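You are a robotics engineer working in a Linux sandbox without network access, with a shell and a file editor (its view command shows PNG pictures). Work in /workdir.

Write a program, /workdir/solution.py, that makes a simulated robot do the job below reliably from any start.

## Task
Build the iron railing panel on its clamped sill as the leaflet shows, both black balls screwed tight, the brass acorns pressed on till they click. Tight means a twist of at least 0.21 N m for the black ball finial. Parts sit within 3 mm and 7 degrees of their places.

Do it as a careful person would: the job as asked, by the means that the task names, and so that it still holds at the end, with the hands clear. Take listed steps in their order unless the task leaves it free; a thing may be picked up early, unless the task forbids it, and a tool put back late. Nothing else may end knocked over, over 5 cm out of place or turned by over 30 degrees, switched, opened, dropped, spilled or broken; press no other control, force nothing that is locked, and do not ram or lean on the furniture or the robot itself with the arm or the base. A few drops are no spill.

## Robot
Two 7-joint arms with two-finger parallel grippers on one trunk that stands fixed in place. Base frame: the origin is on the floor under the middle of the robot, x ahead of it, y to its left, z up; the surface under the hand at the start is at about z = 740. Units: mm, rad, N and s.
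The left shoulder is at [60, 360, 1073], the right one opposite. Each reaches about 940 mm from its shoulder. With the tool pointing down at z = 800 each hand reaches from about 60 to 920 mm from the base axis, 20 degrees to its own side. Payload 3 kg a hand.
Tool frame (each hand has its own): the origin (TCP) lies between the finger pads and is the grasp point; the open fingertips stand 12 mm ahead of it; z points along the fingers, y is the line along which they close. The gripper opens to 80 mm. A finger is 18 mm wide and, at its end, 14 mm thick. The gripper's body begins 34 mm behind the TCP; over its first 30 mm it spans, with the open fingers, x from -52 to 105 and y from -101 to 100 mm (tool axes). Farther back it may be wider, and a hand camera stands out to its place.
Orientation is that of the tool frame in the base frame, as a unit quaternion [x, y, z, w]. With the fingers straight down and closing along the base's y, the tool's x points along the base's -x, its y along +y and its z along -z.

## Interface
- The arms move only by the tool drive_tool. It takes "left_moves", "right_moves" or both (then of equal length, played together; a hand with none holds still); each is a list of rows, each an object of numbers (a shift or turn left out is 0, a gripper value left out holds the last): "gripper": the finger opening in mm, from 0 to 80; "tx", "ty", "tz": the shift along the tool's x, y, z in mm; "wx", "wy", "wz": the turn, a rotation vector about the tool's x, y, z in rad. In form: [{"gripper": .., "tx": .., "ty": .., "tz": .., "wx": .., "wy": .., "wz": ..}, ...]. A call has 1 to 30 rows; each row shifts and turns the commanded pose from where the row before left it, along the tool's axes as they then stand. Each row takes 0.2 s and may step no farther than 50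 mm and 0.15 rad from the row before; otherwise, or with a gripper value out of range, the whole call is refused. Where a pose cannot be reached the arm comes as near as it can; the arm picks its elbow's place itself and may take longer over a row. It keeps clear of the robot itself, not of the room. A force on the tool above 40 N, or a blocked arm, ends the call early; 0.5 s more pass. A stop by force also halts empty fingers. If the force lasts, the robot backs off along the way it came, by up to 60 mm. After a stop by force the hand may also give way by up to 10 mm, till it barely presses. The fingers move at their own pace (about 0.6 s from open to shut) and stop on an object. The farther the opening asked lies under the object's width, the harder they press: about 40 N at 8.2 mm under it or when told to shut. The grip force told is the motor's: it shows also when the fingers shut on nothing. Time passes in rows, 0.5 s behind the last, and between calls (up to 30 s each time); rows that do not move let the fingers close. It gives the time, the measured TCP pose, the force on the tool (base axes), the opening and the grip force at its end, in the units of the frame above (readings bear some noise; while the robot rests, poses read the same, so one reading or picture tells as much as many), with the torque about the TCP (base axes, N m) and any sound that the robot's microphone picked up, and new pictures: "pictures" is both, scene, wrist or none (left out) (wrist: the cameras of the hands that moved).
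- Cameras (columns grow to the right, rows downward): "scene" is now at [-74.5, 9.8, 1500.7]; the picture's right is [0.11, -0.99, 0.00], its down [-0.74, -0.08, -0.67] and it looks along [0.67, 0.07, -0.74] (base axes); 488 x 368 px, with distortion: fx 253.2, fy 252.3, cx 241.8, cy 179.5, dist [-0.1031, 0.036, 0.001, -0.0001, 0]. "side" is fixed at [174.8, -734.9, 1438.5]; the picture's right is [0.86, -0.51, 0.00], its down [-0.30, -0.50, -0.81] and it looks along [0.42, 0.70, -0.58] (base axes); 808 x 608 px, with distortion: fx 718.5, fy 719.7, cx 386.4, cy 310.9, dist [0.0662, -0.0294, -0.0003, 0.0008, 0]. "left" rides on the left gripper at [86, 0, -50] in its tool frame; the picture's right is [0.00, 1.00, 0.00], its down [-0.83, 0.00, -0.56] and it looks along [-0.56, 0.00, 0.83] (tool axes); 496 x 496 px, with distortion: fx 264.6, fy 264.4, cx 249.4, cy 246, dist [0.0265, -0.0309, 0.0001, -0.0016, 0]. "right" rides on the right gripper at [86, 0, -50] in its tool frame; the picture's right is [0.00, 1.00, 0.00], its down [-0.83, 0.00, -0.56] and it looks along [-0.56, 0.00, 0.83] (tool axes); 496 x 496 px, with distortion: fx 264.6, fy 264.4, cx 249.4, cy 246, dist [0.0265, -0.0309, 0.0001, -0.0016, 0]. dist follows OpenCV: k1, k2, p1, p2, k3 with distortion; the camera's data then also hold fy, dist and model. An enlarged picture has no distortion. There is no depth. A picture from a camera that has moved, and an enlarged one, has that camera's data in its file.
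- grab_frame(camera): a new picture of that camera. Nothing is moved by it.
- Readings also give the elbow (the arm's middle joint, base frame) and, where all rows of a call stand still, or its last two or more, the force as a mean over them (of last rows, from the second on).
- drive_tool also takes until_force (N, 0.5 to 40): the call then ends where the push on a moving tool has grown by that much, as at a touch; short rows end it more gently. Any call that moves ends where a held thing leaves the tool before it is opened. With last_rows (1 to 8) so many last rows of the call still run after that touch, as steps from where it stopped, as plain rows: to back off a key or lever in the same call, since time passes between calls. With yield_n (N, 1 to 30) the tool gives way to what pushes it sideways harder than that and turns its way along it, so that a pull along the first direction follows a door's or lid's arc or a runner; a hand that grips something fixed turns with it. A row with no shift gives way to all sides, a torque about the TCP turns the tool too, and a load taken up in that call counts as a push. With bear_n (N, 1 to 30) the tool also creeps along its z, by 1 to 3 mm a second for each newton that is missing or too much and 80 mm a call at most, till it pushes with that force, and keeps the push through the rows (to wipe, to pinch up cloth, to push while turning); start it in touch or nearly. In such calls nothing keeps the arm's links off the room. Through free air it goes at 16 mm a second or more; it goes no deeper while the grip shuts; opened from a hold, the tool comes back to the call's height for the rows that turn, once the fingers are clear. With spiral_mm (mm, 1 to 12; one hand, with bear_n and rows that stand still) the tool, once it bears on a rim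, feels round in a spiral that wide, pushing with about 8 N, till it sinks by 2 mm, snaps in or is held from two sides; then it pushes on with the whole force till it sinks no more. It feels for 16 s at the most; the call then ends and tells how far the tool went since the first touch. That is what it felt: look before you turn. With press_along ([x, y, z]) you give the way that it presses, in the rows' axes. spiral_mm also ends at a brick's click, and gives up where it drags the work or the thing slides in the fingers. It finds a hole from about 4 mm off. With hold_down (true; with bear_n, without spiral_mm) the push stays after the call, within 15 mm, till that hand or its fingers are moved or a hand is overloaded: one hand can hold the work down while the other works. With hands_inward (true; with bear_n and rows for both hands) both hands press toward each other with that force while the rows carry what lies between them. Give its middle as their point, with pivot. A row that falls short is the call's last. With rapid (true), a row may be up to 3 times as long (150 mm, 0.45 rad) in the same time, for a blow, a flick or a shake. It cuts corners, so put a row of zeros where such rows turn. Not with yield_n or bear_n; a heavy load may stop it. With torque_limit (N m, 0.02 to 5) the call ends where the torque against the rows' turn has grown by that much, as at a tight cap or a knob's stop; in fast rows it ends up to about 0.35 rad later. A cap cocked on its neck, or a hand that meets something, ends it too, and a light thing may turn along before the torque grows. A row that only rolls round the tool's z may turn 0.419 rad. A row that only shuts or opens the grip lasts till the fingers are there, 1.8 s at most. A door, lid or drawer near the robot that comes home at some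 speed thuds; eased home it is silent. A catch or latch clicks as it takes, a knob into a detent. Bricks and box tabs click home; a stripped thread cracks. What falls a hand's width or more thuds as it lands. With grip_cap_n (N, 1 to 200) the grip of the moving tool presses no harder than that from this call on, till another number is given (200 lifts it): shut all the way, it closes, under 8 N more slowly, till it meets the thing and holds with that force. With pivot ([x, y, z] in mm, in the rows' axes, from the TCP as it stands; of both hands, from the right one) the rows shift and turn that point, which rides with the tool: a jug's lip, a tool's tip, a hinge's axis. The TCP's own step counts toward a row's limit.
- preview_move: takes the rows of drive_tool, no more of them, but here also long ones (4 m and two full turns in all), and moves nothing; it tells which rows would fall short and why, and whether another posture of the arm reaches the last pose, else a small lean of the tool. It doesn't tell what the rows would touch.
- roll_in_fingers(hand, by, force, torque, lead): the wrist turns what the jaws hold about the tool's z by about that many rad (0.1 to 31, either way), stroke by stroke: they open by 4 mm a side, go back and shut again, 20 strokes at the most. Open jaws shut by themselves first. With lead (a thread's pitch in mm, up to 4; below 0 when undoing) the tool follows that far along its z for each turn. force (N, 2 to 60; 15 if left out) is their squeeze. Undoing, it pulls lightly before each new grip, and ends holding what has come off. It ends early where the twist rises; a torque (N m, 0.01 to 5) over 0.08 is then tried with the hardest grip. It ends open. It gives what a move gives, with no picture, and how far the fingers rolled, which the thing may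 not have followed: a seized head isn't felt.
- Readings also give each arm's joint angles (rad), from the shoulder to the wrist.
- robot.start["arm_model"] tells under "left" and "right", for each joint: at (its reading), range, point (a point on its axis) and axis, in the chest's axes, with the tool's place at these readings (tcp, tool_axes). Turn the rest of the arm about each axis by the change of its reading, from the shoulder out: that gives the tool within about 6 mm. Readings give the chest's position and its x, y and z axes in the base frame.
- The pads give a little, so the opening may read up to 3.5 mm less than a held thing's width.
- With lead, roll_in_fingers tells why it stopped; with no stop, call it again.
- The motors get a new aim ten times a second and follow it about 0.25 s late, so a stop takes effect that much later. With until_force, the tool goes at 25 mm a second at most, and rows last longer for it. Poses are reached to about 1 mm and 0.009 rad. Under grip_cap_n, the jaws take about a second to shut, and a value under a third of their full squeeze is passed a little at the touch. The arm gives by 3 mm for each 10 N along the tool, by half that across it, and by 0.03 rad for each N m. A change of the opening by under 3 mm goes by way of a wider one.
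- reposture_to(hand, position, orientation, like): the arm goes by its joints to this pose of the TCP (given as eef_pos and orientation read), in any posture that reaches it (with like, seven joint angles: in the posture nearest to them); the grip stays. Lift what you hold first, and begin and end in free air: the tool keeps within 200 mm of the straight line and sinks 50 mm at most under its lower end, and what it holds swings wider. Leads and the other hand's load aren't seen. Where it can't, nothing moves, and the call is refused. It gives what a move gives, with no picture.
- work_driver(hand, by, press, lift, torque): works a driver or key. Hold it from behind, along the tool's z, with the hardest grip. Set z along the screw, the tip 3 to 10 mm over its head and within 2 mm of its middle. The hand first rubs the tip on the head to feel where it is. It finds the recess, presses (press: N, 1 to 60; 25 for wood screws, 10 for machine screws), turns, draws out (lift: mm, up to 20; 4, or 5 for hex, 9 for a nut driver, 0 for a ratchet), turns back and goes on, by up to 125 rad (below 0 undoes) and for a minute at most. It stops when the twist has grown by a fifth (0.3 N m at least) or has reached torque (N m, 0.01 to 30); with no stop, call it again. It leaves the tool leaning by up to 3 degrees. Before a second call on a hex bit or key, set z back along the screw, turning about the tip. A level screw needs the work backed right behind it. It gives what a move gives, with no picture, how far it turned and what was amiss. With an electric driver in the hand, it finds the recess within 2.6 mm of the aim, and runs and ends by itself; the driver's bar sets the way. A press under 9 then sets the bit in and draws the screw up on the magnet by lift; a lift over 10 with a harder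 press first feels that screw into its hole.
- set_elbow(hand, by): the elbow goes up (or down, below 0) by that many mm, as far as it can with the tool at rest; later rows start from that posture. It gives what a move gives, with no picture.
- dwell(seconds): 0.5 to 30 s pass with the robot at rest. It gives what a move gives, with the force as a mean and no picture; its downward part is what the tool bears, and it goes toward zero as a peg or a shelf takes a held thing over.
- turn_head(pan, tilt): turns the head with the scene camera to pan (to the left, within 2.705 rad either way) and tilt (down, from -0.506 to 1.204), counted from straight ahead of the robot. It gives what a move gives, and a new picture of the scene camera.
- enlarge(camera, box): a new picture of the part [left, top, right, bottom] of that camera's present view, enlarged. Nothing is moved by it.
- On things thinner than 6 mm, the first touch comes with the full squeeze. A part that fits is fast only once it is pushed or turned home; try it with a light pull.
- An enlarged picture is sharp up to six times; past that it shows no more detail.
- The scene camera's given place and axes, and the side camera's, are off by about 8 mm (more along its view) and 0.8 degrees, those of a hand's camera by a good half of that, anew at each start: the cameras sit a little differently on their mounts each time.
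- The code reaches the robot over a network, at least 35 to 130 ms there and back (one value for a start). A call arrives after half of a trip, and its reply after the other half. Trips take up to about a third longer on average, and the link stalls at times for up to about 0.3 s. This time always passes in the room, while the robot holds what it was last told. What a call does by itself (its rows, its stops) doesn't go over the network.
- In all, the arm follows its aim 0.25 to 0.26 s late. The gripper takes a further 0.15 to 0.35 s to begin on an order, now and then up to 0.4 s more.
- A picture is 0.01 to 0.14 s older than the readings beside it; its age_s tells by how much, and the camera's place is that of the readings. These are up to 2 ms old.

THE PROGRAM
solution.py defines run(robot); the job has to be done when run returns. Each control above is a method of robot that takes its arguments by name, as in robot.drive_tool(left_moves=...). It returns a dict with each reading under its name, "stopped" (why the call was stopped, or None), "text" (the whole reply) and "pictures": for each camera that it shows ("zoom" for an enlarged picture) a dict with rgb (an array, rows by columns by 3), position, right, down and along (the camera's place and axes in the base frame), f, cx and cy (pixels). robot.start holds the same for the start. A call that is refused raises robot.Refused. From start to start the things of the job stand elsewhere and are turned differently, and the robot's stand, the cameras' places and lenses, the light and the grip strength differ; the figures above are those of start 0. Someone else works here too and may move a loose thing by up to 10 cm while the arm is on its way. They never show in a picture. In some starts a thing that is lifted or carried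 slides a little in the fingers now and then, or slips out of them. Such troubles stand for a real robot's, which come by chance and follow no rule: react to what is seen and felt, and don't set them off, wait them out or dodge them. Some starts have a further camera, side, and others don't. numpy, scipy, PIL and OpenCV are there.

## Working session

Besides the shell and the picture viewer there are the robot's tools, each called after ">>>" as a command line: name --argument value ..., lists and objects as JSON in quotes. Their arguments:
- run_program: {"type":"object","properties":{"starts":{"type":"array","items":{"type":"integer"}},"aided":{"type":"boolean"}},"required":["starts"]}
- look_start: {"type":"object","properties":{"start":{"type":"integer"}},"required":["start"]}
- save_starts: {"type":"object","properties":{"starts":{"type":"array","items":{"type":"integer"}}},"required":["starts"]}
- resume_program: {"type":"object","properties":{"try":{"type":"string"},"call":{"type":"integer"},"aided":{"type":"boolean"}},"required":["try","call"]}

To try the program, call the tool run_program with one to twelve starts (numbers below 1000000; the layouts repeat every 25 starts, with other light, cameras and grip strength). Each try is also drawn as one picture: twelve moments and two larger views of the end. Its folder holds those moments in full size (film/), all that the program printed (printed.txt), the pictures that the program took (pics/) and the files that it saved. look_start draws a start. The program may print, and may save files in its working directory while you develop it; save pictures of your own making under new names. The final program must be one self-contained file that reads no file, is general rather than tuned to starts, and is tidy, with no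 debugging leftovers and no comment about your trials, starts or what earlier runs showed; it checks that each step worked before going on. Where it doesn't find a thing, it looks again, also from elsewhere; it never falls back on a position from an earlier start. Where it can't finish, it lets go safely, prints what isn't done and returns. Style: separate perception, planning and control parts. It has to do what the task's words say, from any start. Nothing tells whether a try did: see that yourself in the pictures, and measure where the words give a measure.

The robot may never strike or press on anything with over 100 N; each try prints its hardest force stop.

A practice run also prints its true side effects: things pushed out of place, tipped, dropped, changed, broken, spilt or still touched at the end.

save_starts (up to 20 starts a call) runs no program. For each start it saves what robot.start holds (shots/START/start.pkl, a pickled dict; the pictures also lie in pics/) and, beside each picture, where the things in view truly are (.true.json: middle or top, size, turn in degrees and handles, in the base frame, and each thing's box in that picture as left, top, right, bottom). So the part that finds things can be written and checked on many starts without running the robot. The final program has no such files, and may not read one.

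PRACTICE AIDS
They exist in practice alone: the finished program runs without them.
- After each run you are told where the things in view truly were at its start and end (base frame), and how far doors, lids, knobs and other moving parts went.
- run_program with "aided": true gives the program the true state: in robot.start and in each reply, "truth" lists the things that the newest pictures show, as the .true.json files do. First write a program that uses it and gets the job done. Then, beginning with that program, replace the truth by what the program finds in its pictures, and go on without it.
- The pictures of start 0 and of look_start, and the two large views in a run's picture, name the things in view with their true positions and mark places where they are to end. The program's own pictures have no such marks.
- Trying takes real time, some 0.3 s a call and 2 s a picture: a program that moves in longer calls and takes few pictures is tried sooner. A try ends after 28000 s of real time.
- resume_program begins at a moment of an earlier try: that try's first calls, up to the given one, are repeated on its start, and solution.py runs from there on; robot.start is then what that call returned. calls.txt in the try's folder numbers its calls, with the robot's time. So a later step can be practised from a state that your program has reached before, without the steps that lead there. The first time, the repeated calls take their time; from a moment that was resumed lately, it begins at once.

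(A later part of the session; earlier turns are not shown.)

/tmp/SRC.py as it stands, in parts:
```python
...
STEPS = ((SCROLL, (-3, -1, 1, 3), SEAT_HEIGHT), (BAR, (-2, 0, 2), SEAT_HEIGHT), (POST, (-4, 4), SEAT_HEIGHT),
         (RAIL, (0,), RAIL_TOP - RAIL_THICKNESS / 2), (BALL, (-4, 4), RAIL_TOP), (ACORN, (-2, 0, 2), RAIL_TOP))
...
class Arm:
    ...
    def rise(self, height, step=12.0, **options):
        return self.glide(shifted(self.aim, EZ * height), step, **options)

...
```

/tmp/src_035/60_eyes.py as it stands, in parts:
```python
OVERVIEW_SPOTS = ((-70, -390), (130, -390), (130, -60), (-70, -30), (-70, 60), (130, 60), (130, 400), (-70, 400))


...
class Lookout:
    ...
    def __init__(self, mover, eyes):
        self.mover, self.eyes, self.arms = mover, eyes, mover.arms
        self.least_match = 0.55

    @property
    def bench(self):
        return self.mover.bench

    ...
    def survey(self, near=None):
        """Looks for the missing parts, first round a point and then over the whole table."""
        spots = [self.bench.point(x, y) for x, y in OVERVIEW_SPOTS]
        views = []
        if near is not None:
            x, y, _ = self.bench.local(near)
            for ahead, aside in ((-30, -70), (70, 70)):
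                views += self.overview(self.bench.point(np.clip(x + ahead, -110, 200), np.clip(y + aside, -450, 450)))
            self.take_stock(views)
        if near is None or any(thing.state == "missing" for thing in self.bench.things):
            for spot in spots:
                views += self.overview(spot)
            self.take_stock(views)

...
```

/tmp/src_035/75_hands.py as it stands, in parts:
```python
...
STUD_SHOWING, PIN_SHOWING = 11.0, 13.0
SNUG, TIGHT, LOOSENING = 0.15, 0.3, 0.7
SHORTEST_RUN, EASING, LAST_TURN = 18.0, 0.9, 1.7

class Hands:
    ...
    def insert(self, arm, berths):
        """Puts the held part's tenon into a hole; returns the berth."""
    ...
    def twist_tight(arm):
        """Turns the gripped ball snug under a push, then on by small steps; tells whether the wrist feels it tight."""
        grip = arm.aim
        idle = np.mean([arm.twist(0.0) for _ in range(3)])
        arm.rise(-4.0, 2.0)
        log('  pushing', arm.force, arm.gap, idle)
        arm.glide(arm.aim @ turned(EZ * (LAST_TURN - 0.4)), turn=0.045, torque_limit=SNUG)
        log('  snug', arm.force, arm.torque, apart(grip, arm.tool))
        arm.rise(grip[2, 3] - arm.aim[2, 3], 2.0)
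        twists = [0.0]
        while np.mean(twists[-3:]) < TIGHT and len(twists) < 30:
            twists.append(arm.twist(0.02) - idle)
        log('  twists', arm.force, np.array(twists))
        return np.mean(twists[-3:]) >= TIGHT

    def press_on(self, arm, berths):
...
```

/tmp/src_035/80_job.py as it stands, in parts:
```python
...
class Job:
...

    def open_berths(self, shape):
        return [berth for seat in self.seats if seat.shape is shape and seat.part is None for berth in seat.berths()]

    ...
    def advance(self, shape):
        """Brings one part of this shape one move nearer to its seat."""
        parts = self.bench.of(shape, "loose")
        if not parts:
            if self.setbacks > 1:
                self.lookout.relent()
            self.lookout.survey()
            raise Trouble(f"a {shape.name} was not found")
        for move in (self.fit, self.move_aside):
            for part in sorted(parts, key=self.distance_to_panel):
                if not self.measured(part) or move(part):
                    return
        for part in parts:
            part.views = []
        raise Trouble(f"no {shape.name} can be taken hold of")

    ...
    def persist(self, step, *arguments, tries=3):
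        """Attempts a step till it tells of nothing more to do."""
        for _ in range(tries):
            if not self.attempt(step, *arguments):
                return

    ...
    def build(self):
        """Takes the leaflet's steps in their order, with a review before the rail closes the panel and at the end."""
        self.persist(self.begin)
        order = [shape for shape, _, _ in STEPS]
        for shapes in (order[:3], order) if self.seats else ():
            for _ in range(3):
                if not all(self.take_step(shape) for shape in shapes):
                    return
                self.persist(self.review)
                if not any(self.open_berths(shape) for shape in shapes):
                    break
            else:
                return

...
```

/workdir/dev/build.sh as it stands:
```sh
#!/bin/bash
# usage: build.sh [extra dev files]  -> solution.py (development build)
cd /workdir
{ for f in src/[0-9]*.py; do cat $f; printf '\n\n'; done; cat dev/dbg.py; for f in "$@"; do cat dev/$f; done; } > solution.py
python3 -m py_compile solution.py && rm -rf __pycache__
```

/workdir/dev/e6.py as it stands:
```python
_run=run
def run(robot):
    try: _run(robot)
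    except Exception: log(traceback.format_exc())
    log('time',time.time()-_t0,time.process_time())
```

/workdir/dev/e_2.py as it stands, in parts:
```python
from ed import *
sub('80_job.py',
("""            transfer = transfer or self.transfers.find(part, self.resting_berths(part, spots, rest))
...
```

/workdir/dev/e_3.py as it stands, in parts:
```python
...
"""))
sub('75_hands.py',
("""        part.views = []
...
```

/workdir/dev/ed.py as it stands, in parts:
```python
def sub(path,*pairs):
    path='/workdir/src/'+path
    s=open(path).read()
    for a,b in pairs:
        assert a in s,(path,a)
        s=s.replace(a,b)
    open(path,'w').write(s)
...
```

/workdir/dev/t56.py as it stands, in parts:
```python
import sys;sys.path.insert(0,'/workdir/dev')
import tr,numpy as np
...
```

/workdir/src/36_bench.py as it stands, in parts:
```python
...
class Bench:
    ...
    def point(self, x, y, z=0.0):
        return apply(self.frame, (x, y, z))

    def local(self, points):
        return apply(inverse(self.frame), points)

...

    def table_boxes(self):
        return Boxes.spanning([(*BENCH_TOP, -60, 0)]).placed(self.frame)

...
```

```bash
cd /workdir; diff -rq src /tmp/src_035; grep -n "rail" runs/035_start597/out.txt | cut -c1-170 | head -20; grep -n "TROUBLE\|rail" runs/035_start101/out.txt | cut -c1-200 | head -40
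```

```text
Files src/30_views.py and /tmp/src_035/30_views.py differ
Files src/36_bench.py and /tmp/src_035/36_bench.py differ
11:  found? rail [-168.42   11.89   14.06] 0.52 0.67
12:  found? rail [-166.81   63.13    8.72] 0.68 0.66
13:  found? rail [-171.69  -36.65    8.49] 0.65 0.55
117:inspect rail [99, 100, 101] 0.94 0.53 [-168.02   11.76   16.  ] (6.500189741344525, 0.0014021220310311126)
119:transfer rail [-166.94   34.35   16.  ] -> seat [  0.    0.  167.8] left width 25 cost 0.68 leans 0.00 0.00
120:still there rail 102 0.27 0.86 2.5
121:grip rail left short -0.3 gap 25.2 of 25.0 [-0.8  0.7  0.6] lean 0.00
122:held rail [103, 104] 0.19 0.98 slide [-0.31  0.23  0.69] turn [-0.   -1.96  0.63]
123:rail before [-0.1 -0.4 -4.4] [0.   0.02 0.02]
124:rail short -0.4 [-0.3  0.7 -2.3] [0.08 0.01 0.  ] [-0.17 -0.07 -0.4 ]
125:seated? rail [105, 106] 0.45 0.86 [-0.23  0.23 -0.85] lean 0.001
226:review [168, 169] [('scroll', '0.50 0.99'), ('scroll', '0.57 0.98'), ('scroll', '0.57 0.98'), ('scroll', '0.50 0.99'), ('bar', '0.17 0.89'), ('bar', '0.14 0.89'), ('b
11:  found? rail [-164.93  -39.3    15.17] 0.62 0.92
125:inspect rail [103, 104, 105] 0.98 0.76 [-164.78  -38.82   16.  ] (0.4299121306434585, 0.0001353199390856959)
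126:transfer rail [-164.78  -38.82   16.  ] -> seat [  0.    0.  167.8] right width 25 cost 0.58 leans 0.00 0.00
127:still there rail 106 0.25 0.94 0.3
128:grip rail right short -0.1 gap 25.2 of 25.0 [ 0.6 -0.2  1. ] lean 0.00
129:held rail [107, 108] 0.34 0.95 slide [-0.   -0.04  1.13] turn [0.01 1.07 3.66]
130:rail before [ 0.2 -0.2 -4.4] [ 0.02 -0.01  0.01]
131:rail short 2.3 [ 0.1  0.  -3.6] [ 0.09  0.   -0.01] [-0.29 -0.61  2.27]
132:seated? rail [109, 110] 0.46 0.98 [-0.12 -0.5   2.17] lean 0.020
133:seated? rail [109, 110, 111] 0.55 0.98 [-0.19 -0.81  2.54] lean 0.021
134:seated? rail [109, 110, 111, 112] 0.54 0.98 [-0.22 -0.63  2.48] lean 0.020
135:TROUBLE the rail does not sit in its place 592 
137:inspect rail [113, 114, 115] 0.56 0.97 [ -0.42  -0.48 170.06] (2.3512001788375425, 0.02153652521935981)
138:transfer rail [ -0.42  -0.48 170.06] -> seat [  0.    0.  167.8] right width 25 cost 0.42 leans 0.02 0.00
139:still there rail 116 0.20 1.00 2.1
140:grip rail right short 1.2 gap 24.9 of 25.0 [1.2 0.2 0.3] lean 0.02
141:held rail [117, 118] 0.34 0.96 slide [-0.2  -0.03  0.17] turn [0.01 3.25 3.58]
142:rail before [ 0.5 -0.4 -4.1] [-0.03 -0.01  0.01]
143:rail short -1.2 [-0.1  0.4 -3.1] [0.15 0.02 0.07] [ 0.6   0.35 -1.19]
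144:seated? rail [119, 120] 0.46 0.98 [ 0.42  0.37 -0.6 ] lean 0.002
216:review [165, 166] [('scroll', '0.45 0.98'), ('scroll', '0.57 0.99'), ('scroll', '0.57 0.99'), ('scroll', '0.48 0.97'), ('bar', '0.13 0.91'), ('bar', '0.14 0.88'), ('bar', '0.18 0.75'), ('post', '0
```

```bash
cd /workdir; cat src/50_control.py src/55_mover.py; cat dev/chk.py
```

```text
# ======================================================================
# Control
# ======================================================================

class Rig:
    """The robot and its newest readings."""

    def __init__(self, robot):
        self.robot = robot
        self.readings = dict(robot.start)
        self.sounds = []
        chest = np.array(robot.start["chest axes"], float)
        chest = pose(robot.start["chest position"], axes_from(chest[2], chest[1]))
        self.arms = {side: Arm(self, side, Chain(robot.start["arm_model"][side], chest)) for side in SIDES}

    def call(self, control, **arguments):
        try:
            reply = getattr(self.robot, control)(**arguments)
        except self.robot.Refused as refusal:
            raise Balked(f"the robot refused {control}: {refusal}") from refusal
        self.readings.update(reply)
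        self.sounds += [line for line in reply["text"].splitlines() if line.startswith("heard")]
        for arm in self.arms.values():
            arm.refresh()
        return reply


class Arm:
    """Moves one hand and keeps track of its commanded pose."""

    def __init__(self, rig, side, chain):
        self.rig, self.side = rig, side
        self.limb = Limb(chain, np.array(self.reading("joint angles")), self.tool)
        self.aim = self.seen_at = self.tool
        self.moved = False
        self.part = None
        self.grasp = None
        self.held_gap = 0.0

    def reading(self, name):
        return self.rig.readings[f"{self.side}_{name}"]

    def refresh(self):
        self.limb.joints = np.array(self.reading("joint angles"))
        self.limb.tool, self.limb.opening = self.tool, self.gap

    @property
    def tool(self):
        return pose(self.reading("eef_pos"), Rotation.from_quat(self.reading("orientation")).as_matrix())

    @property
    def gap(self):
        return float(self.reading("finger_gap"))

    @property
    def force(self):
        return np.array(self.reading("wrist_force"), float)

    @property
    def torque(self):
        return np.array(self.reading("wrist_torque"), float)

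    def drive(self, rows, **options):
        self.moved = True
        return self.rig.call("drive_tool", **{f"{self.side}_moves": rows}, **options)

    def glide(self, goal, step=30.0, turn=0.1, **options):
        """Goes straight to the goal in rows of `step` mm; returns why it was stopped, or None."""
        line = sampled_line([self.aim, goal], step, turn)
        for first in range(0, len(line) - 1, 30):
            piece = line[first:first + 31]
            rows = []
            for a, b in zip(piece, piece[1:]):
                change = inverse(a) @ b
                values = np.r_[change[:3, 3], turn_vector(change[:3, :3])]
                rows.append(dict(zip(("tx", "ty", "tz", "wx", "wy", "wz"), map(float, values))))
            self.aim = piece[-1]
            reply = self.drive(rows, **options)
            if reply["stopped"]:
                self.aim = self.tool
                return reply["stopped"]
        return None

    def settle(self):
        """Lets the last move die away."""
        if self.moved:
            self.rig.call("dwell", seconds=0.5)
            for arm in self.rig.arms.values():
                arm.moved = False

    def check(self, stopped):
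        """Raises if the held part has slipped, or if a free move was stopped."""
        if self.part is not None and abs(self.gap - self.held_gap) > 4:
            self.held_gap = self.gap
            raise Trouble(f"the {self.part.shape.name} has slipped in the {self.side} hand")
        if stopped:
            raise Trouble(f"the {self.side} arm was stopped: {stopped}")

    def swing(self, joints, tool=None):
        """Goes by the joints to a posture, in halves where the robot will not do it at once."""
        chain = self.limb.chain
        goal = chain.tools(joints)[0] if tool is None else tool
        start = self.limb.joints
        if np.abs(joints - start).max() <= 1.6:
            try:
                reply = self.rig.call("reposture_to", hand=self.side, position=goal[:3, 3].tolist(),
                                      orientation=Rotation.from_matrix(goal[:3, :3]).as_quat().tolist(),
                                      like=[float(q) for q in joints])
            except Balked:
                if np.abs(joints - start).max() < 0.25:
                    raise
            else:
                self.moved = True
                self.aim = self.tool if reply["stopped"] else goal
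                return reply["stopped"]
        return self.swing((start + joints) / 2) or self.swing(joints, tool)

    def set_fingers(self, opening, **options):
        return self.drive([{"gripper": float(opening)}], **options)

    def open_wide(self):
        if self.gap < 70:
            self.set_fingers(80)

    def note_load(self):
        """Tells the planner what hangs in the hand."""
        self.limb.load = (Boxes.spanning([]) if self.part is None
                          else self.part.shape.boxes.placed(inverse(self.grasp.hold)))

    def lower(self, goal, force, beyond=3.0, step=4.0):
        """Goes down through the goal till it touches; returns how far over the goal it ended."""
        self.glide(shifted(goal, -EZ * beyond), step, until_force=force)
        self.check(None)
        return self.tool[2, 3] - goal[2, 3]

    def rise(self, height, step=12.0, **options):
        return self.glide(shifted(self.aim, EZ * height), step, **options)

    def rise_clear(self, plan):
        """Goes back up to the height at which the plan began."""
        self.check(self.rise(plan.tools[0][2, 3] - self.aim[2, 3]))

    def roll(self, by, torque):
        """Turns what stands between the fingers along its thread; returns how far, and why that ended early."""
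        reply = self.rig.call("roll_in_fingers", hand=self.side, by=by, force=20.0, torque=torque,
                              lead=float(np.sign(by)) * THREAD_PITCH)
        self.aim, self.moved = self.tool, True
        return abs(float(reply["fingers rolled"])), reply["stopped"]

    def twist(self, angle):
        """Turns about the tool's z; returns the torque with which it then turns what it holds."""
        self.glide(self.aim @ turned(EZ * angle))
        return float(-self.torque @ self.tool[:3, 2])
ARMS_APART = 38.0
NEAR_PARKING = ((330, 345, 1130), (390, 345, 1130), (330, 290, 1130))
FAR_PARKING = ((230, 560, 1160), (230, 480, 1160), (230, 400, 1200))


class Mover:
    """Plans and makes the arms' free moves among the things on the bench."""

    def __init__(self, rig):
        self.rig, self.arms = rig, rig.arms
        self.planner = Planner({side: arm.limb for side, arm in rig.arms.items()})
        self.bench = None
        self.unseen = Boxes.spanning([(300, 1500, -1500, 1500, 0, 1000), ROBOT_PLATE, HEAD_POLE])

    def surroundings(self, skip=()):
        return Boxes.joined([self.unseen] + ([self.bench.obstacles(skip)] if self.bench else []))

    def obstacles(self, side, skip=()):
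        return Boxes.joined([self.surroundings(skip), self.planner.body(OTHER[side]).grown(8)])

    def crowded(self, side, plan):
        """Whether the other arm stands where the plan takes this one."""
        ahead = [plan.joints]
        for tool in plan.tools[1:]:
            ahead.append(self.arms[side].limb.chain.solve(tool, ahead[-1])[0][0])
        return self.planner.room(side, np.array(ahead), self.planner.body(OTHER[side])).min() < ARMS_APART

    def try_go(self, side, plan):
        """Travels to the plan's first pose if there is a way, with the other arm sent aside where need be."""
        if not self.crowded(side, plan) and self.travel(side, plan, 0):
            return True
        for spots in (NEAR_PARKING, FAR_PARKING):
            self.park(OTHER[side], spots)
            if not self.crowded(side, plan) and self.travel(side, plan):
                return True
        return False

    def go(self, side, plan):
        if not self.try_go(side, plan):
            raise Trouble(f"no free way for the {side} arm")

    def travel(self, side, plan, patience=300):
        """Goes to the plan's first pose if there is a free way; a held part stays over the table if it can."""
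        arm, obstacles, route = self.arms[side], self.obstacles(side), None
        if arm.part is not None:
            route = self.planner.route(side, plan.joints, obstacles, min(patience, 60), self.bench.inside)
        if arm.part is None or patience:
            route = route or self.planner.route(side, plan.joints, obstacles, patience)
        try:
            for joints in route or ():
                start = arm.limb.joints
                stopped = arm.swing(joints, plan.tools[0] if joints is route[-1] else None)
                arm.check(None)
                if stopped:
                    arm.swing(start)
                    arm.check(stopped)
        except Balked:
            return False
        return route is not None

    def back_off(self, side):
        """Rises till the hand and its load are in free air, if they are not."""
        arm = self.arms[side]
        obstacles = self.obstacles(side)
        tools = np.array([shifted(arm.tool, EZ * height) for height in range(0, 200, 10)])
        free = self.planner.hand_room(side, tools, obstacles, Boxes.joined([arm.limb.hand(), finger_boxes(80)])) > TRAVEL_ROOM
        if free.any() and not free[0]:
            arm.check(arm.rise(10.0 * free.argmax(), until_force=20.0))

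    def park(self, side, spots=NEAR_PARKING):
        """Sends the arm to wait at one of the spots on its own side; tells whether it got there."""
        arm, outward = self.arms[side], 1 if side == "left" else -1
        places = np.array(spots, float) * (1, outward, 1)
        if arm.part is not None:
            places = [self.bench.point(-110, outward * aside, 340) for aside in (330, 250)]
        if min(np.linalg.norm(arm.tool[:3, 3] - place) for place in places) < 20:
            return True
        options = [(abs(heading) + rank, [pose(place, tool_down(heading))], None)
                   for rank, place in enumerate(places) for heading in (0, 0.8, -0.8)]
        plan = self.planner.choose(side, options, self.obstacles(side))
        return plan is not None and self.travel(side, plan)
# usage: chk.py RUN -> short account of each try of the batch
import sys,glob,re,collections
for d in sorted(glob.glob('/workdir/runs/%03d_*'%int(sys.argv[1])),key=lambda d:int(d.split('start')[1])):
    P=open(d+'/printed.txt').read().strip().split('\n');O=open(d+'/out.txt').read()
    c=collections.Counter(l[9:] for l in P if l.startswith('Setback'))
    T=open(d+'/trace.txt').read()
    t=re.findall(r'-- call (\d+) t ([\d.]+)',O)
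    print(d.split('start')[1],'(%d)'%(int(d.split('start')[1])%25),[l for l in P if not l.startswith('Setback')][-2:],t[-1:] ,'hook',O.count('width 19.5'),'drag',O.count('\ndrag'),'leant',T.count('leant'),'refused',T.count('REFUSED'),'thud',T.count('thud'),'Traceback',O.count('Traceback'))
    for k,v in c.items(): print('      ',v,k[:150])
```

```bash
cd /workdir; for s in 100 103 113 114; do echo == $s; grep -A1 "twists" runs/035_start$s/out.txt | grep -v "^--\|post turn" | cut -c1-190; grep -o "'right_finger_force.*" runs/035_start$s/trace.txt | head -1; done; ls runs/035_start100 | head -30; cat runs/035_start100/printed.txt
```

```text
== 100
  twists [ 0.2 -0.4  0. ] [0.   0.09 0.14 0.19 0.15 0.16 0.1  0.17 0.15 0.22 0.21 0.25 0.25 0.23 0.23 0.21 0.22 0.2  0.23 0.21 0.19 0.18 0.16 0.12 0.08 0.11 0.1  0.12 0.18 0.21]
TROUBLE the ball did not come tight 642 
  twists [-0.8 -0.6 -0.3] [0.   0.13 0.16 0.19 0.16 0.23 0.2  0.22 0.21 0.24 0.18 0.2  0.11 0.14 0.13 0.19 0.22 0.12 0.27 0.26 0.27 0.24 0.33 0.32 0.29]
  twists [ 0.7  0.5 -0.9] [0.   0.13 0.16 0.12 0.17 0.15 0.22 0.27 0.2  0.27 0.27 0.23 0.28 0.32 0.26 0.29 0.24 0.16 0.2  0.2  0.17 0.17 0.18 0.14 0.15 0.12 0.13 0.2  0.24 0.28]
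TROUBLE the ball did not come tight 823 
  twists [-0.8 -0.6  0.5] [0.   0.16 0.19 0.19 0.24 0.22 0.2  0.23 0.15 0.14 0.12 0.07 0.11 0.18 0.16 0.24 0.28 0.26 0.31 0.28 0.26 0.33 0.27 0.29 0.23 0.26 0.21 0.21 0.17 0.17]
TROUBLE the ball did not come tight 895 
  twists [ 1.4 -0.2 -0.3] [0.   0.14 0.17 0.13 0.24 0.2  0.26 0.22 0.19 0.15 0.15 0.11 0.1  0.12 0.2  0.16 0.26 0.25 0.27 0.27 0.3  0.25 0.27 0.21 0.19 0.18 0.16 0.17 0.19 0.11]
TROUBLE the ball did not come tight 957 
  twists [-0.9  0.3  0.4] [0.   0.13 0.14 0.14 0.19 0.15 0.19 0.18 0.17 0.17 0.16 0.1  0.05 0.11 0.17 0.18 0.24 0.17 0.24 0.23 0.23 0.28 0.24 0.3  0.23 0.22 0.24 0.17 0.18 0.17]
TROUBLE the ball did not come tight 1029 
  twists [-0.9 -0.6 -0.2] [0.   0.12 0.17 0.18 0.22 0.18 0.21 0.16 0.2  0.17 0.12 0.1  0.1  0.13 0.17 0.24 0.2  0.3  0.21 0.32 0.27 0.27 0.33 0.25 0.18 0.24 0.22 0.22 0.2  0.13]
TROUBLE the ball did not come tight 1101 
  twists [-1.5  0.  -0.4] [0.   0.15 0.14 0.15 0.18 0.18 0.22 0.21 0.21 0.19 0.2  0.2  0.15 0.12 0.15 0.17 0.22 0.25 0.26 0.3  0.29 0.32]
seated? ball [151] 0.68 0.81 [ 2.29 -1.05 -1.65] lean 0.009
== 103
  twists [ 1.  -0.6  0.8] [0.   0.12 0.13 0.16 0.12 0.17 0.14 0.2  0.2  0.17 0.21 0.15 0.11 0.14 0.17 0.23 0.25 0.19 0.22 0.27 0.26 0.29 0.3  0.26 0.3  0.19 0.21 0.2  0.17 0.21]
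TROUBLE the ball did not come tight 694 
  twists [-0.7  0.   0.7] [0.   0.17 0.15 0.13 0.15 0.17 0.19 0.17 0.21 0.2  0.1  0.13 0.11 0.15 0.2  0.17 0.21 0.24 0.25 0.28 0.3  0.28 0.29 0.27 0.31 0.26 0.17 0.19 0.21 0.19]
TROUBLE the ball did not come tight 759 
  twists [-0.7  0.8 -0.4] [0.   0.16 0.1  0.17 0.18 0.18 0.17 0.25 0.16 0.16 0.24 0.15 0.16 0.11 0.12 0.12 0.16 0.18 0.19 0.23 0.2  0.21 0.3  0.31 0.28 0.29 0.27 0.22 0.17 0.25]
TROUBLE the ball did not come tight 831 
  twists [-0.2  1.8 -0.9] [0.   0.11 0.09 0.19 0.15 0.13 0.22 0.22 0.25 0.27 0.21 0.26 0.25 0.2  0.12 0.09 0.11 0.12 0.14 0.2  0.24 0.3  0.31 0.28 0.28 0.33 0.21 0.23 0.23 0.16]
TROUBLE the ball did not come tight 896 
  twists [-0.1  0.4  0.2] [0.   0.14 0.15 0.18 0.17 0.22 0.13 0.24 0.18 0.22 0.16 0.18 0.09 0.12 0.12 0.15 0.18 0.23 0.21 0.23 0.28 0.27 0.26 0.26 0.3  0.28 0.26 0.21 0.23 0.17]
TROUBLE the ball did not come tight 967 
  twists [-0.6 -0.6 -0.3] [0.   0.13 0.18 0.11 0.23 0.18 0.23 0.19 0.23 0.16 0.13 0.11 0.12 0.15 0.22 0.18 0.21 0.2  0.23 0.27 0.25 0.28 0.3  0.29 0.3 ]
seated? ball [145] 0.53 0.89 [-0.07  0.68  0.59] lean 0.010
  twists [ 0.3  0.4 -0.3] [0.   0.13 0.14 0.18 0.15 0.17 0.19 0.22 0.22 0.2  0.24 0.17 0.18 0.17 0.11 0.1  0.1  0.18 0.22 0.19 0.24 0.28 0.33 0.3 ]
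seated? ball [154] 0.53 0.95 [ 0.28 -0.17  0.01] lean 0.009
== 113
  twists [-0.4 -1.  -3.6] [0.   0.07 0.19 0.16 0.19 0.14 0.21 0.21 0.22 0.24 0.24 0.3  0.31 0.35]
  twists [ 1.4 -1.6 -4.4] [0.   0.13 0.16 0.17 0.2  0.2  0.24 0.22 0.28 0.27 0.28 0.32 0.32]
== 114
  twists [-1.2 -1.1 -0.5] [0.   0.16 0.19 0.19 0.21 0.25 0.29 0.23 0.3  0.2  0.31 0.28 0.32]
  twists [-0.5 -0.9  0.1] [0.   0.11 0.08 0.09 0.14 0.19 0.2  0.23 0.22 0.21 0.22 0.25 0.3  0.32 0.35]
calls.txt
film
film.png
out.txt
pics
printed.txt
shots00.pkl
shots01.pkl
shots02.pkl
shots03.pkl
shots04.pkl
solution.py
states.pkl
trace.txt
Setback: the ball did not come tight.
Setback: the ball did not come tight.
Setback: the ball did not come tight.
Setback: the ball did not come tight.
Setback: the ball did not come tight.
Setback: the ball did not come tight.
The panel is built.
```

```bash
cd /workdir; cat > /tmp/e.py <<'EOF'
import sys;sys.path.insert(0,'/workdir/dev')
from ed import *
sub('75_hands.py',('''SNUG, TIGHT, LOOSENING = 0.15, 0.3, 0.7
''','''SNUG, TIGHT, AMPLY_TIGHT, LOOSENING = 0.15, 0.245, 0.3, 0.7
'''),('''        """Turns the gripped ball snug under a push, then on by small steps; tells whether the wrist feels it tight."""
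''','''        """Turns the gripped ball snug under a push, then on by small steps; tells whether the wrist feels it tight.

        A weak grip rides over the ball's corners, so then the highest twist that lasted is what counts."""
'''),('for _ in range(3)])\n        arm.rise(-4.0','for _ in range(5)])\n        arm.rise(-4.0'),
('''        twists = [0.0]
        while np.mean(twists[-3:]) < TIGHT and len(twists) < 30:
''','''        twists = [0.0]
        while np.mean(twists[-3:]) < AMPLY_TIGHT and len(twists) < 38:
'''),('''        return np.mean(twists[-3:]) >= TIGHT
''','''        return np.mean(twists[-3:]) >= AMPLY_TIGHT or np.convolve(twists, np.ones(4) / 4, "valid").max() >= TIGHT
'''))
sub('60_eyes.py',('''OVERVIEW_SPOTS = ((-70, -390), (130, -390), (130, -60), (-70, -30), (-70, 60), (130, 60), (130, 400), (-70, 400))
''','''OVERVIEW_SPOTS = ((-70, -390), (130, -390), (230, -270), (130, -60), (-70, -30),
                  (-70, 60), (130, 60), (230, 280), (130, 400), (-70, 400))
'''),('''        self.least_match = 0.55

''','''        self.least_match = 0.55
        self.surveys = 0

'''),('''        """Looks for the missing parts, first round a point and then over the whole table."""
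        spots = [self.bench.point(x, y) for x, y in OVERVIEW_SPOTS]
        views = []
        if near is not None:
            x, y, _ = self.bench.local(near)
''','''        """Looks for the missing parts, first round a point and then over the whole table, each time from other places."""
        self.surveys += 1
        shift = 55 * np.array([np.cos(2.4 * self.surveys), np.sin(2.4 * self.surveys)])
        spots = [self.bench.point(*(spot + shift)) for spot in OVERVIEW_SPOTS]
        views = []
        if near is not None:
            x, y = self.bench.local(near)[:2] + shift / 2
'''),('''        if near is None or any(thing.state == "missing" for thing in self.bench.things):
''','''        if near is None or self.bench.lacks_parts():
'''))
sub('36_bench.py',('''    def table_boxes(self):
''','''    def lacks_parts(self):
        return any(thing.state == "missing" for thing in self.things)

    def table_boxes(self):
'''))
sub('80_job.py',('''    def open_berths(self, shape):
''','''    def seek_missing(self):
        """Looks for parts whose places are not known; tells whether some are still not found."""
        if self.bench.lacks_parts():
            self.lookout.survey()
        return self.bench.lacks_parts()

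    def open_berths(self, shape):
'''),('''        self.persist(self.begin)
        order = [shape for shape, _, _ in STEPS]
        for shapes in (order[:3], order) if self.seats else ():
''','''        self.persist(self.begin)
        if not self.seats:
            return
        self.persist(self.seek_missing)
        order = [shape for shape, _, _ in STEPS]
        for shapes in (order[:3], order):
'''),('f"a {shape.name} was not found"','f"no loose {shape.name} is to be seen"'))
EOF
python3 /tmp/e.py; grep -n "TROUBLE\|found?\|gone\|transfer\|grip \|insert\|^held" runs/035_start117/out.txt | sed -n '10,75p' | cut -c1-175; grep REFUSED runs/035_start117/trace.txt | cut -c1-220 | head -20
```

```text
20:  found? scroll [68.56 61.52  9.79] 0.99 0.91
24:transfer scroll [68.77 61.25  9.82] -> table [185.   349.5    7.75] left width 16 cost 2.51 leans 0.09 0.00
26:grip scroll left short 1.0 gap 15.3 of 16.0 [ 0.7 -0.3  0.5] lean 0.08
31:transfer scroll [-86.86 -83.56   7.75] -> table [ 147.75 -496.22    7.75] right width 52 cost 2.58 leans 0.00 0.00
33:grip scroll right short 0.1 gap 51.5 of 52.0 [ 0.7 -0.6  0.3] lean 0.00
39:transfer scroll [184.64 325.09   7.75] -> seat [  0.  112.5  28.8] left width 52 cost 3.55 leans 0.52 1.05
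41:grip scroll left short 0.2 gap 51.6 of 52.0 [ 0.3 -0.4 -0.7] lean 0.52
42:TROUBLE the scroll has slipped in the left hand 159 
44:  found? scroll [180.42 331.11   8.87] 1.00 0.86
47:transfer scroll [180.4  331.     7.75] -> seat [  0.  112.5  28.8] left width 52 cost 3.66 leans 0.52 1.05
49:grip scroll left short -1.0 gap 51.6 of 52.0 [ 0.2 -0.1  0.5] lean 0.52
50:held scroll [44, 45] 0.72 0.89 slide [-1.15  0.25  1.13] turn [ 4.94 12.34 -1.57]
51:insert scroll [ 0.  37.5 28.8] short 0.7 [ 0.  -0.5  0.8] lean 1.06
55:transfer scroll [-129.96 -470.76    7.75] -> seat [  0.  112.5  28.8] left width 52 cost 3.58 leans 0.52 1.05
57:grip scroll left short 0.2 gap 51.8 of 52.0 [-0.5 -1.1 -0.4] lean 0.52
58:held scroll [51, 52] 0.70 0.93 slide [-0.61  0.24  0.66] turn [ 0.   15.23  0.59]
59:insert scroll [  0.  112.5  28.8] short 0.6 [-0.3  0.4  0.2] lean 1.07
62:transfer scroll [ 160.75 -475.11    7.75] -> seat [   0.  -112.5   28.8] right width 52 cost 3.04 leans 0.79 0.79
64:grip scroll right short -0.1 gap 51.5 of 52.0 [ 0.3 -0.8  0.2] lean 0.79
65:held scroll [56, 57] 0.69 0.79 slide [-0.73  0.14  0.6 ] turn [ 0.97 14.61  3.88]
66:insert scroll [   0.  -112.5   28.8] short 0.4 [-1.  -0.1 -0.2] lean 0.80
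69:transfer scroll [ -91.27 -347.23    7.75] -> table [-127.25 -453.78    7.75] left width 16 cost 3.25 leans 0.00 0.00
71:grip scroll left short -0.0 gap 15.4 of 16.0 [ 0.9  0.5 -0.5] lean 0.00
75:transfer scroll [-114.82 -475.7     7.75] -> seat [  0.  -37.5  28.8] right width 52 cost 3.55 leans 0.52 1.05
77:TROUBLE the scroll is no longer where it was 323 
85:  found? scroll [-182.27 -518.58    7.14] 1.00 0.94
88:transfer scroll [-182.07 -518.68    7.75] -> seat [  0.  -37.5  28.8] right width 52 cost 4.10 leans 0.52 1.05
90:grip scroll right short -0.3 gap 52.2 of 52.0 [ 0.1 -1.2  0.2] lean 0.52
91:held scroll [72, 73] 0.79 0.89 slide [-0.17  0.06  0.4 ] turn [-1.15 18.41 -3.62]
92:insert scroll [  0.  -37.5  28.8] short 0.1 [0.1 0.1 0.7] lean 1.07
97:transfer bar [ 39.63 275.45  94.46] -> seat [  0.  -75.   28.8] left width 14 cost 0.47 leans 0.00 0.00
99:grip bar left short 0.7 gap 13.7 of 14.0 [ 1.3  1.1 -0.5] lean 0.00
100:held bar [79, 80] 0.40 0.92 slide [-0.96 -0.05  0.27] turn [4.6  1.37 0.02]
101:insert bar [  0.  -75.   28.8] short -0.7 [-0.4  0.5  3.8] lean 0.01
105:transfer bar [ 39.66 335.03  94.21] -> seat [ 0.   0.  28.8] left width 14 cost 0.29 leans 0.00 0.00
107:grip bar left short 1.0 gap 14.1 of 14.0 [-0.5  0.4  0.6] lean 0.00
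108:held bar [86, 87] 0.40 0.93 slide [ 0.25  0.08 -0.67] turn [ 1.02  0.88 -0.  ]
109:insert bar [ 0.   0.  28.8] short -0.3 [-1.8  1.   2.5] lean 0.00
113:transfer bar [ 39.9  395.35  94.45] -> seat [ 0.  75.  28.8] left width 14 cost 0.31 leans 0.00 0.00
115:grip bar left short 0.2 gap 13.8 of 14.0 [-0.7 -0.5  1. ] lean 0.00
116:held bar [93, 94] 0.40 0.97 slide [-0.6   0.15  0.21] turn [1.61 4.31 0.  ]
117:insert bar [ 0.  75.  28.8] short -0.3 [-1.2  0.5  4.4] lean 0.00
122:transfer post [-60.21 305.01  93.61] -> seat [  0.  150.   28.8] left width 16 cost 1.27 leans 0.00 0.00
124:grip post left short 0.0 gap 16.0 of 16.0 [ 0.6 -0.1  0. ] lean 0.00
125:held post [101, 102] 0.59 1.00 slide [ 0.14  0.19 -0.41] turn [ 2.4  -3.25 -0.01]
126:insert post [  0.  150.   28.8] short 0.1 [-0.5  0.  -1.7] lean 0.00
130:transfer post [-60.06 365.44  93.69] -> seat [   0.  -150.    28.8] left width 16 cost 1.34 leans 0.00 0.00
132:grip post left short 0.8 gap 15.8 of 16.0 [-0.8  0.1  0.2] lean 0.00
133:TROUBLE the post has slipped in the left hand 580 
135:TROUBLE the left arm was stopped: stopped (left hand): the held thing left the tool; the commanded pose is now the measured one 582 
138:  found? post [  62.87 -169.35    8.3 ] 0.49 0.99
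139:TROUBLE a post was not found 607 
142:transfer post [  63.12 -168.98    7.78] -> seat [   0.  -150.    28.8] right width 16 cost 3.26 leans 0.00 1.57
144:grip post right short 0.1 gap 15.8 of 16.0 [ 0.2 -0.3  0.4] lean 0.00
145:held post [119, 120] 0.45 0.92 slide [ 0.73 -0.03 -0.7 ] turn [0.   3.91 1.41]
146:insert post [   0.  -150.    28.8] short 1.1 [-0.8  1.  -0.7] lean 1.57
154:transfer rail [-162.77   -8.54   16.  ] -> seat [  0.    0.  167.8] right width 25 cost 0.57 leans 0.00 0.00
156:grip rail right short -0.3 gap 25.0 of 25.0 [ 0.4  0.2 -0.6] lean 0.00
157:held rail [129, 130] 0.30 0.97 slide [0.42 0.02 1.25] turn [0.   3.99 1.86]
164:transfer ball [153.41 148.14  19.  ] -> seat [   0.  -150.   171.8] left width 28 cost 1.01 leans 0.00 0.00
166:grip ball left short 0.0 gap 28.4 of 28.0 [0.  0.4 0.4] lean 0.00
168:held ball [136, 137] 0.51 0.95 slide [-0.41  0.17  2.7 ] turn [0. 0. 0.]
170:held ball [138, 139] 0.50 0.94 slide [ 0.34  0.01 -0.21] turn [0. 0. 0.]
185:transfer ball [-19.01 518.48  19.  ] -> seat [  0.  150.  171.8] left width 28 cost 0.84 leans 0.00 0.00
187:grip ball left short 0.0 gap 28.0 of 28.0 [0.8 1.4 0. ] lean 0.00
189:held ball [150, 151] 0.46 0.98 slide [-0.7   0.28  0.08] turn [0. 0. 0.]
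303 reposture_to REFUSED the robot refused reposture_to: it found no way there; nothing moved
305 reposture_to REFUSED the robot refused reposture_to: it found no way there; nothing moved
306 reposture_to REFUSED the robot refused reposture_to: it found no way there; nothing moved
307 reposture_to REFUSED the robot refused reposture_to: it found no way there; nothing moved
308 reposture_to REFUSED the robot refused reposture_to: it found no way there; nothing moved
310 reposture_to REFUSED the robot refused reposture_to: it found no way there; nothing moved
311 reposture_to REFUSED the robot refused reposture_to: it found no way there; nothing moved
328 reposture_to REFUSED the robot refused reposture_to: it found no way there; nothing moved
330 reposture_to REFUSED the robot refused reposture_to: it found no way there; nothing moved
332 reposture_to REFUSED the robot refused reposture_to: it found no way there; nothing moved
333 reposture_to REFUSED the robot refused reposture_to: it found no way there; nothing moved
335 reposture_to REFUSED the robot refused reposture_to: it found no way there; nothing moved
345 reposture_to REFUSED the robot refused reposture_to: it found no way there; nothing moved
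347 reposture_to REFUSED the robot refused reposture_to: it found no way there; nothing moved
349 reposture_to REFUSED the robot refused reposture_to: it found no way there; nothing moved
351 reposture_to REFUSED the robot refused reposture_to: it found no way there; nothing moved
353 reposture_to REFUSED the robot refused reposture_to: it found no way there; nothing moved
```

```bash
cd /workdir; cat > /tmp/e.py <<'EOF'
import sys;sys.path.insert(0,'/workdir/dev')
from ed import *
sub('80_job.py',('f"no loose {shape.name} is to be seen"','f"the next {shape.name} had to be searched for"'))
EOF
python3 /tmp/e.py; dev/build.sh e6.py; rm -rf /tmp/src_036; cp -r src /tmp/src_036
```

```text
(no output)
```

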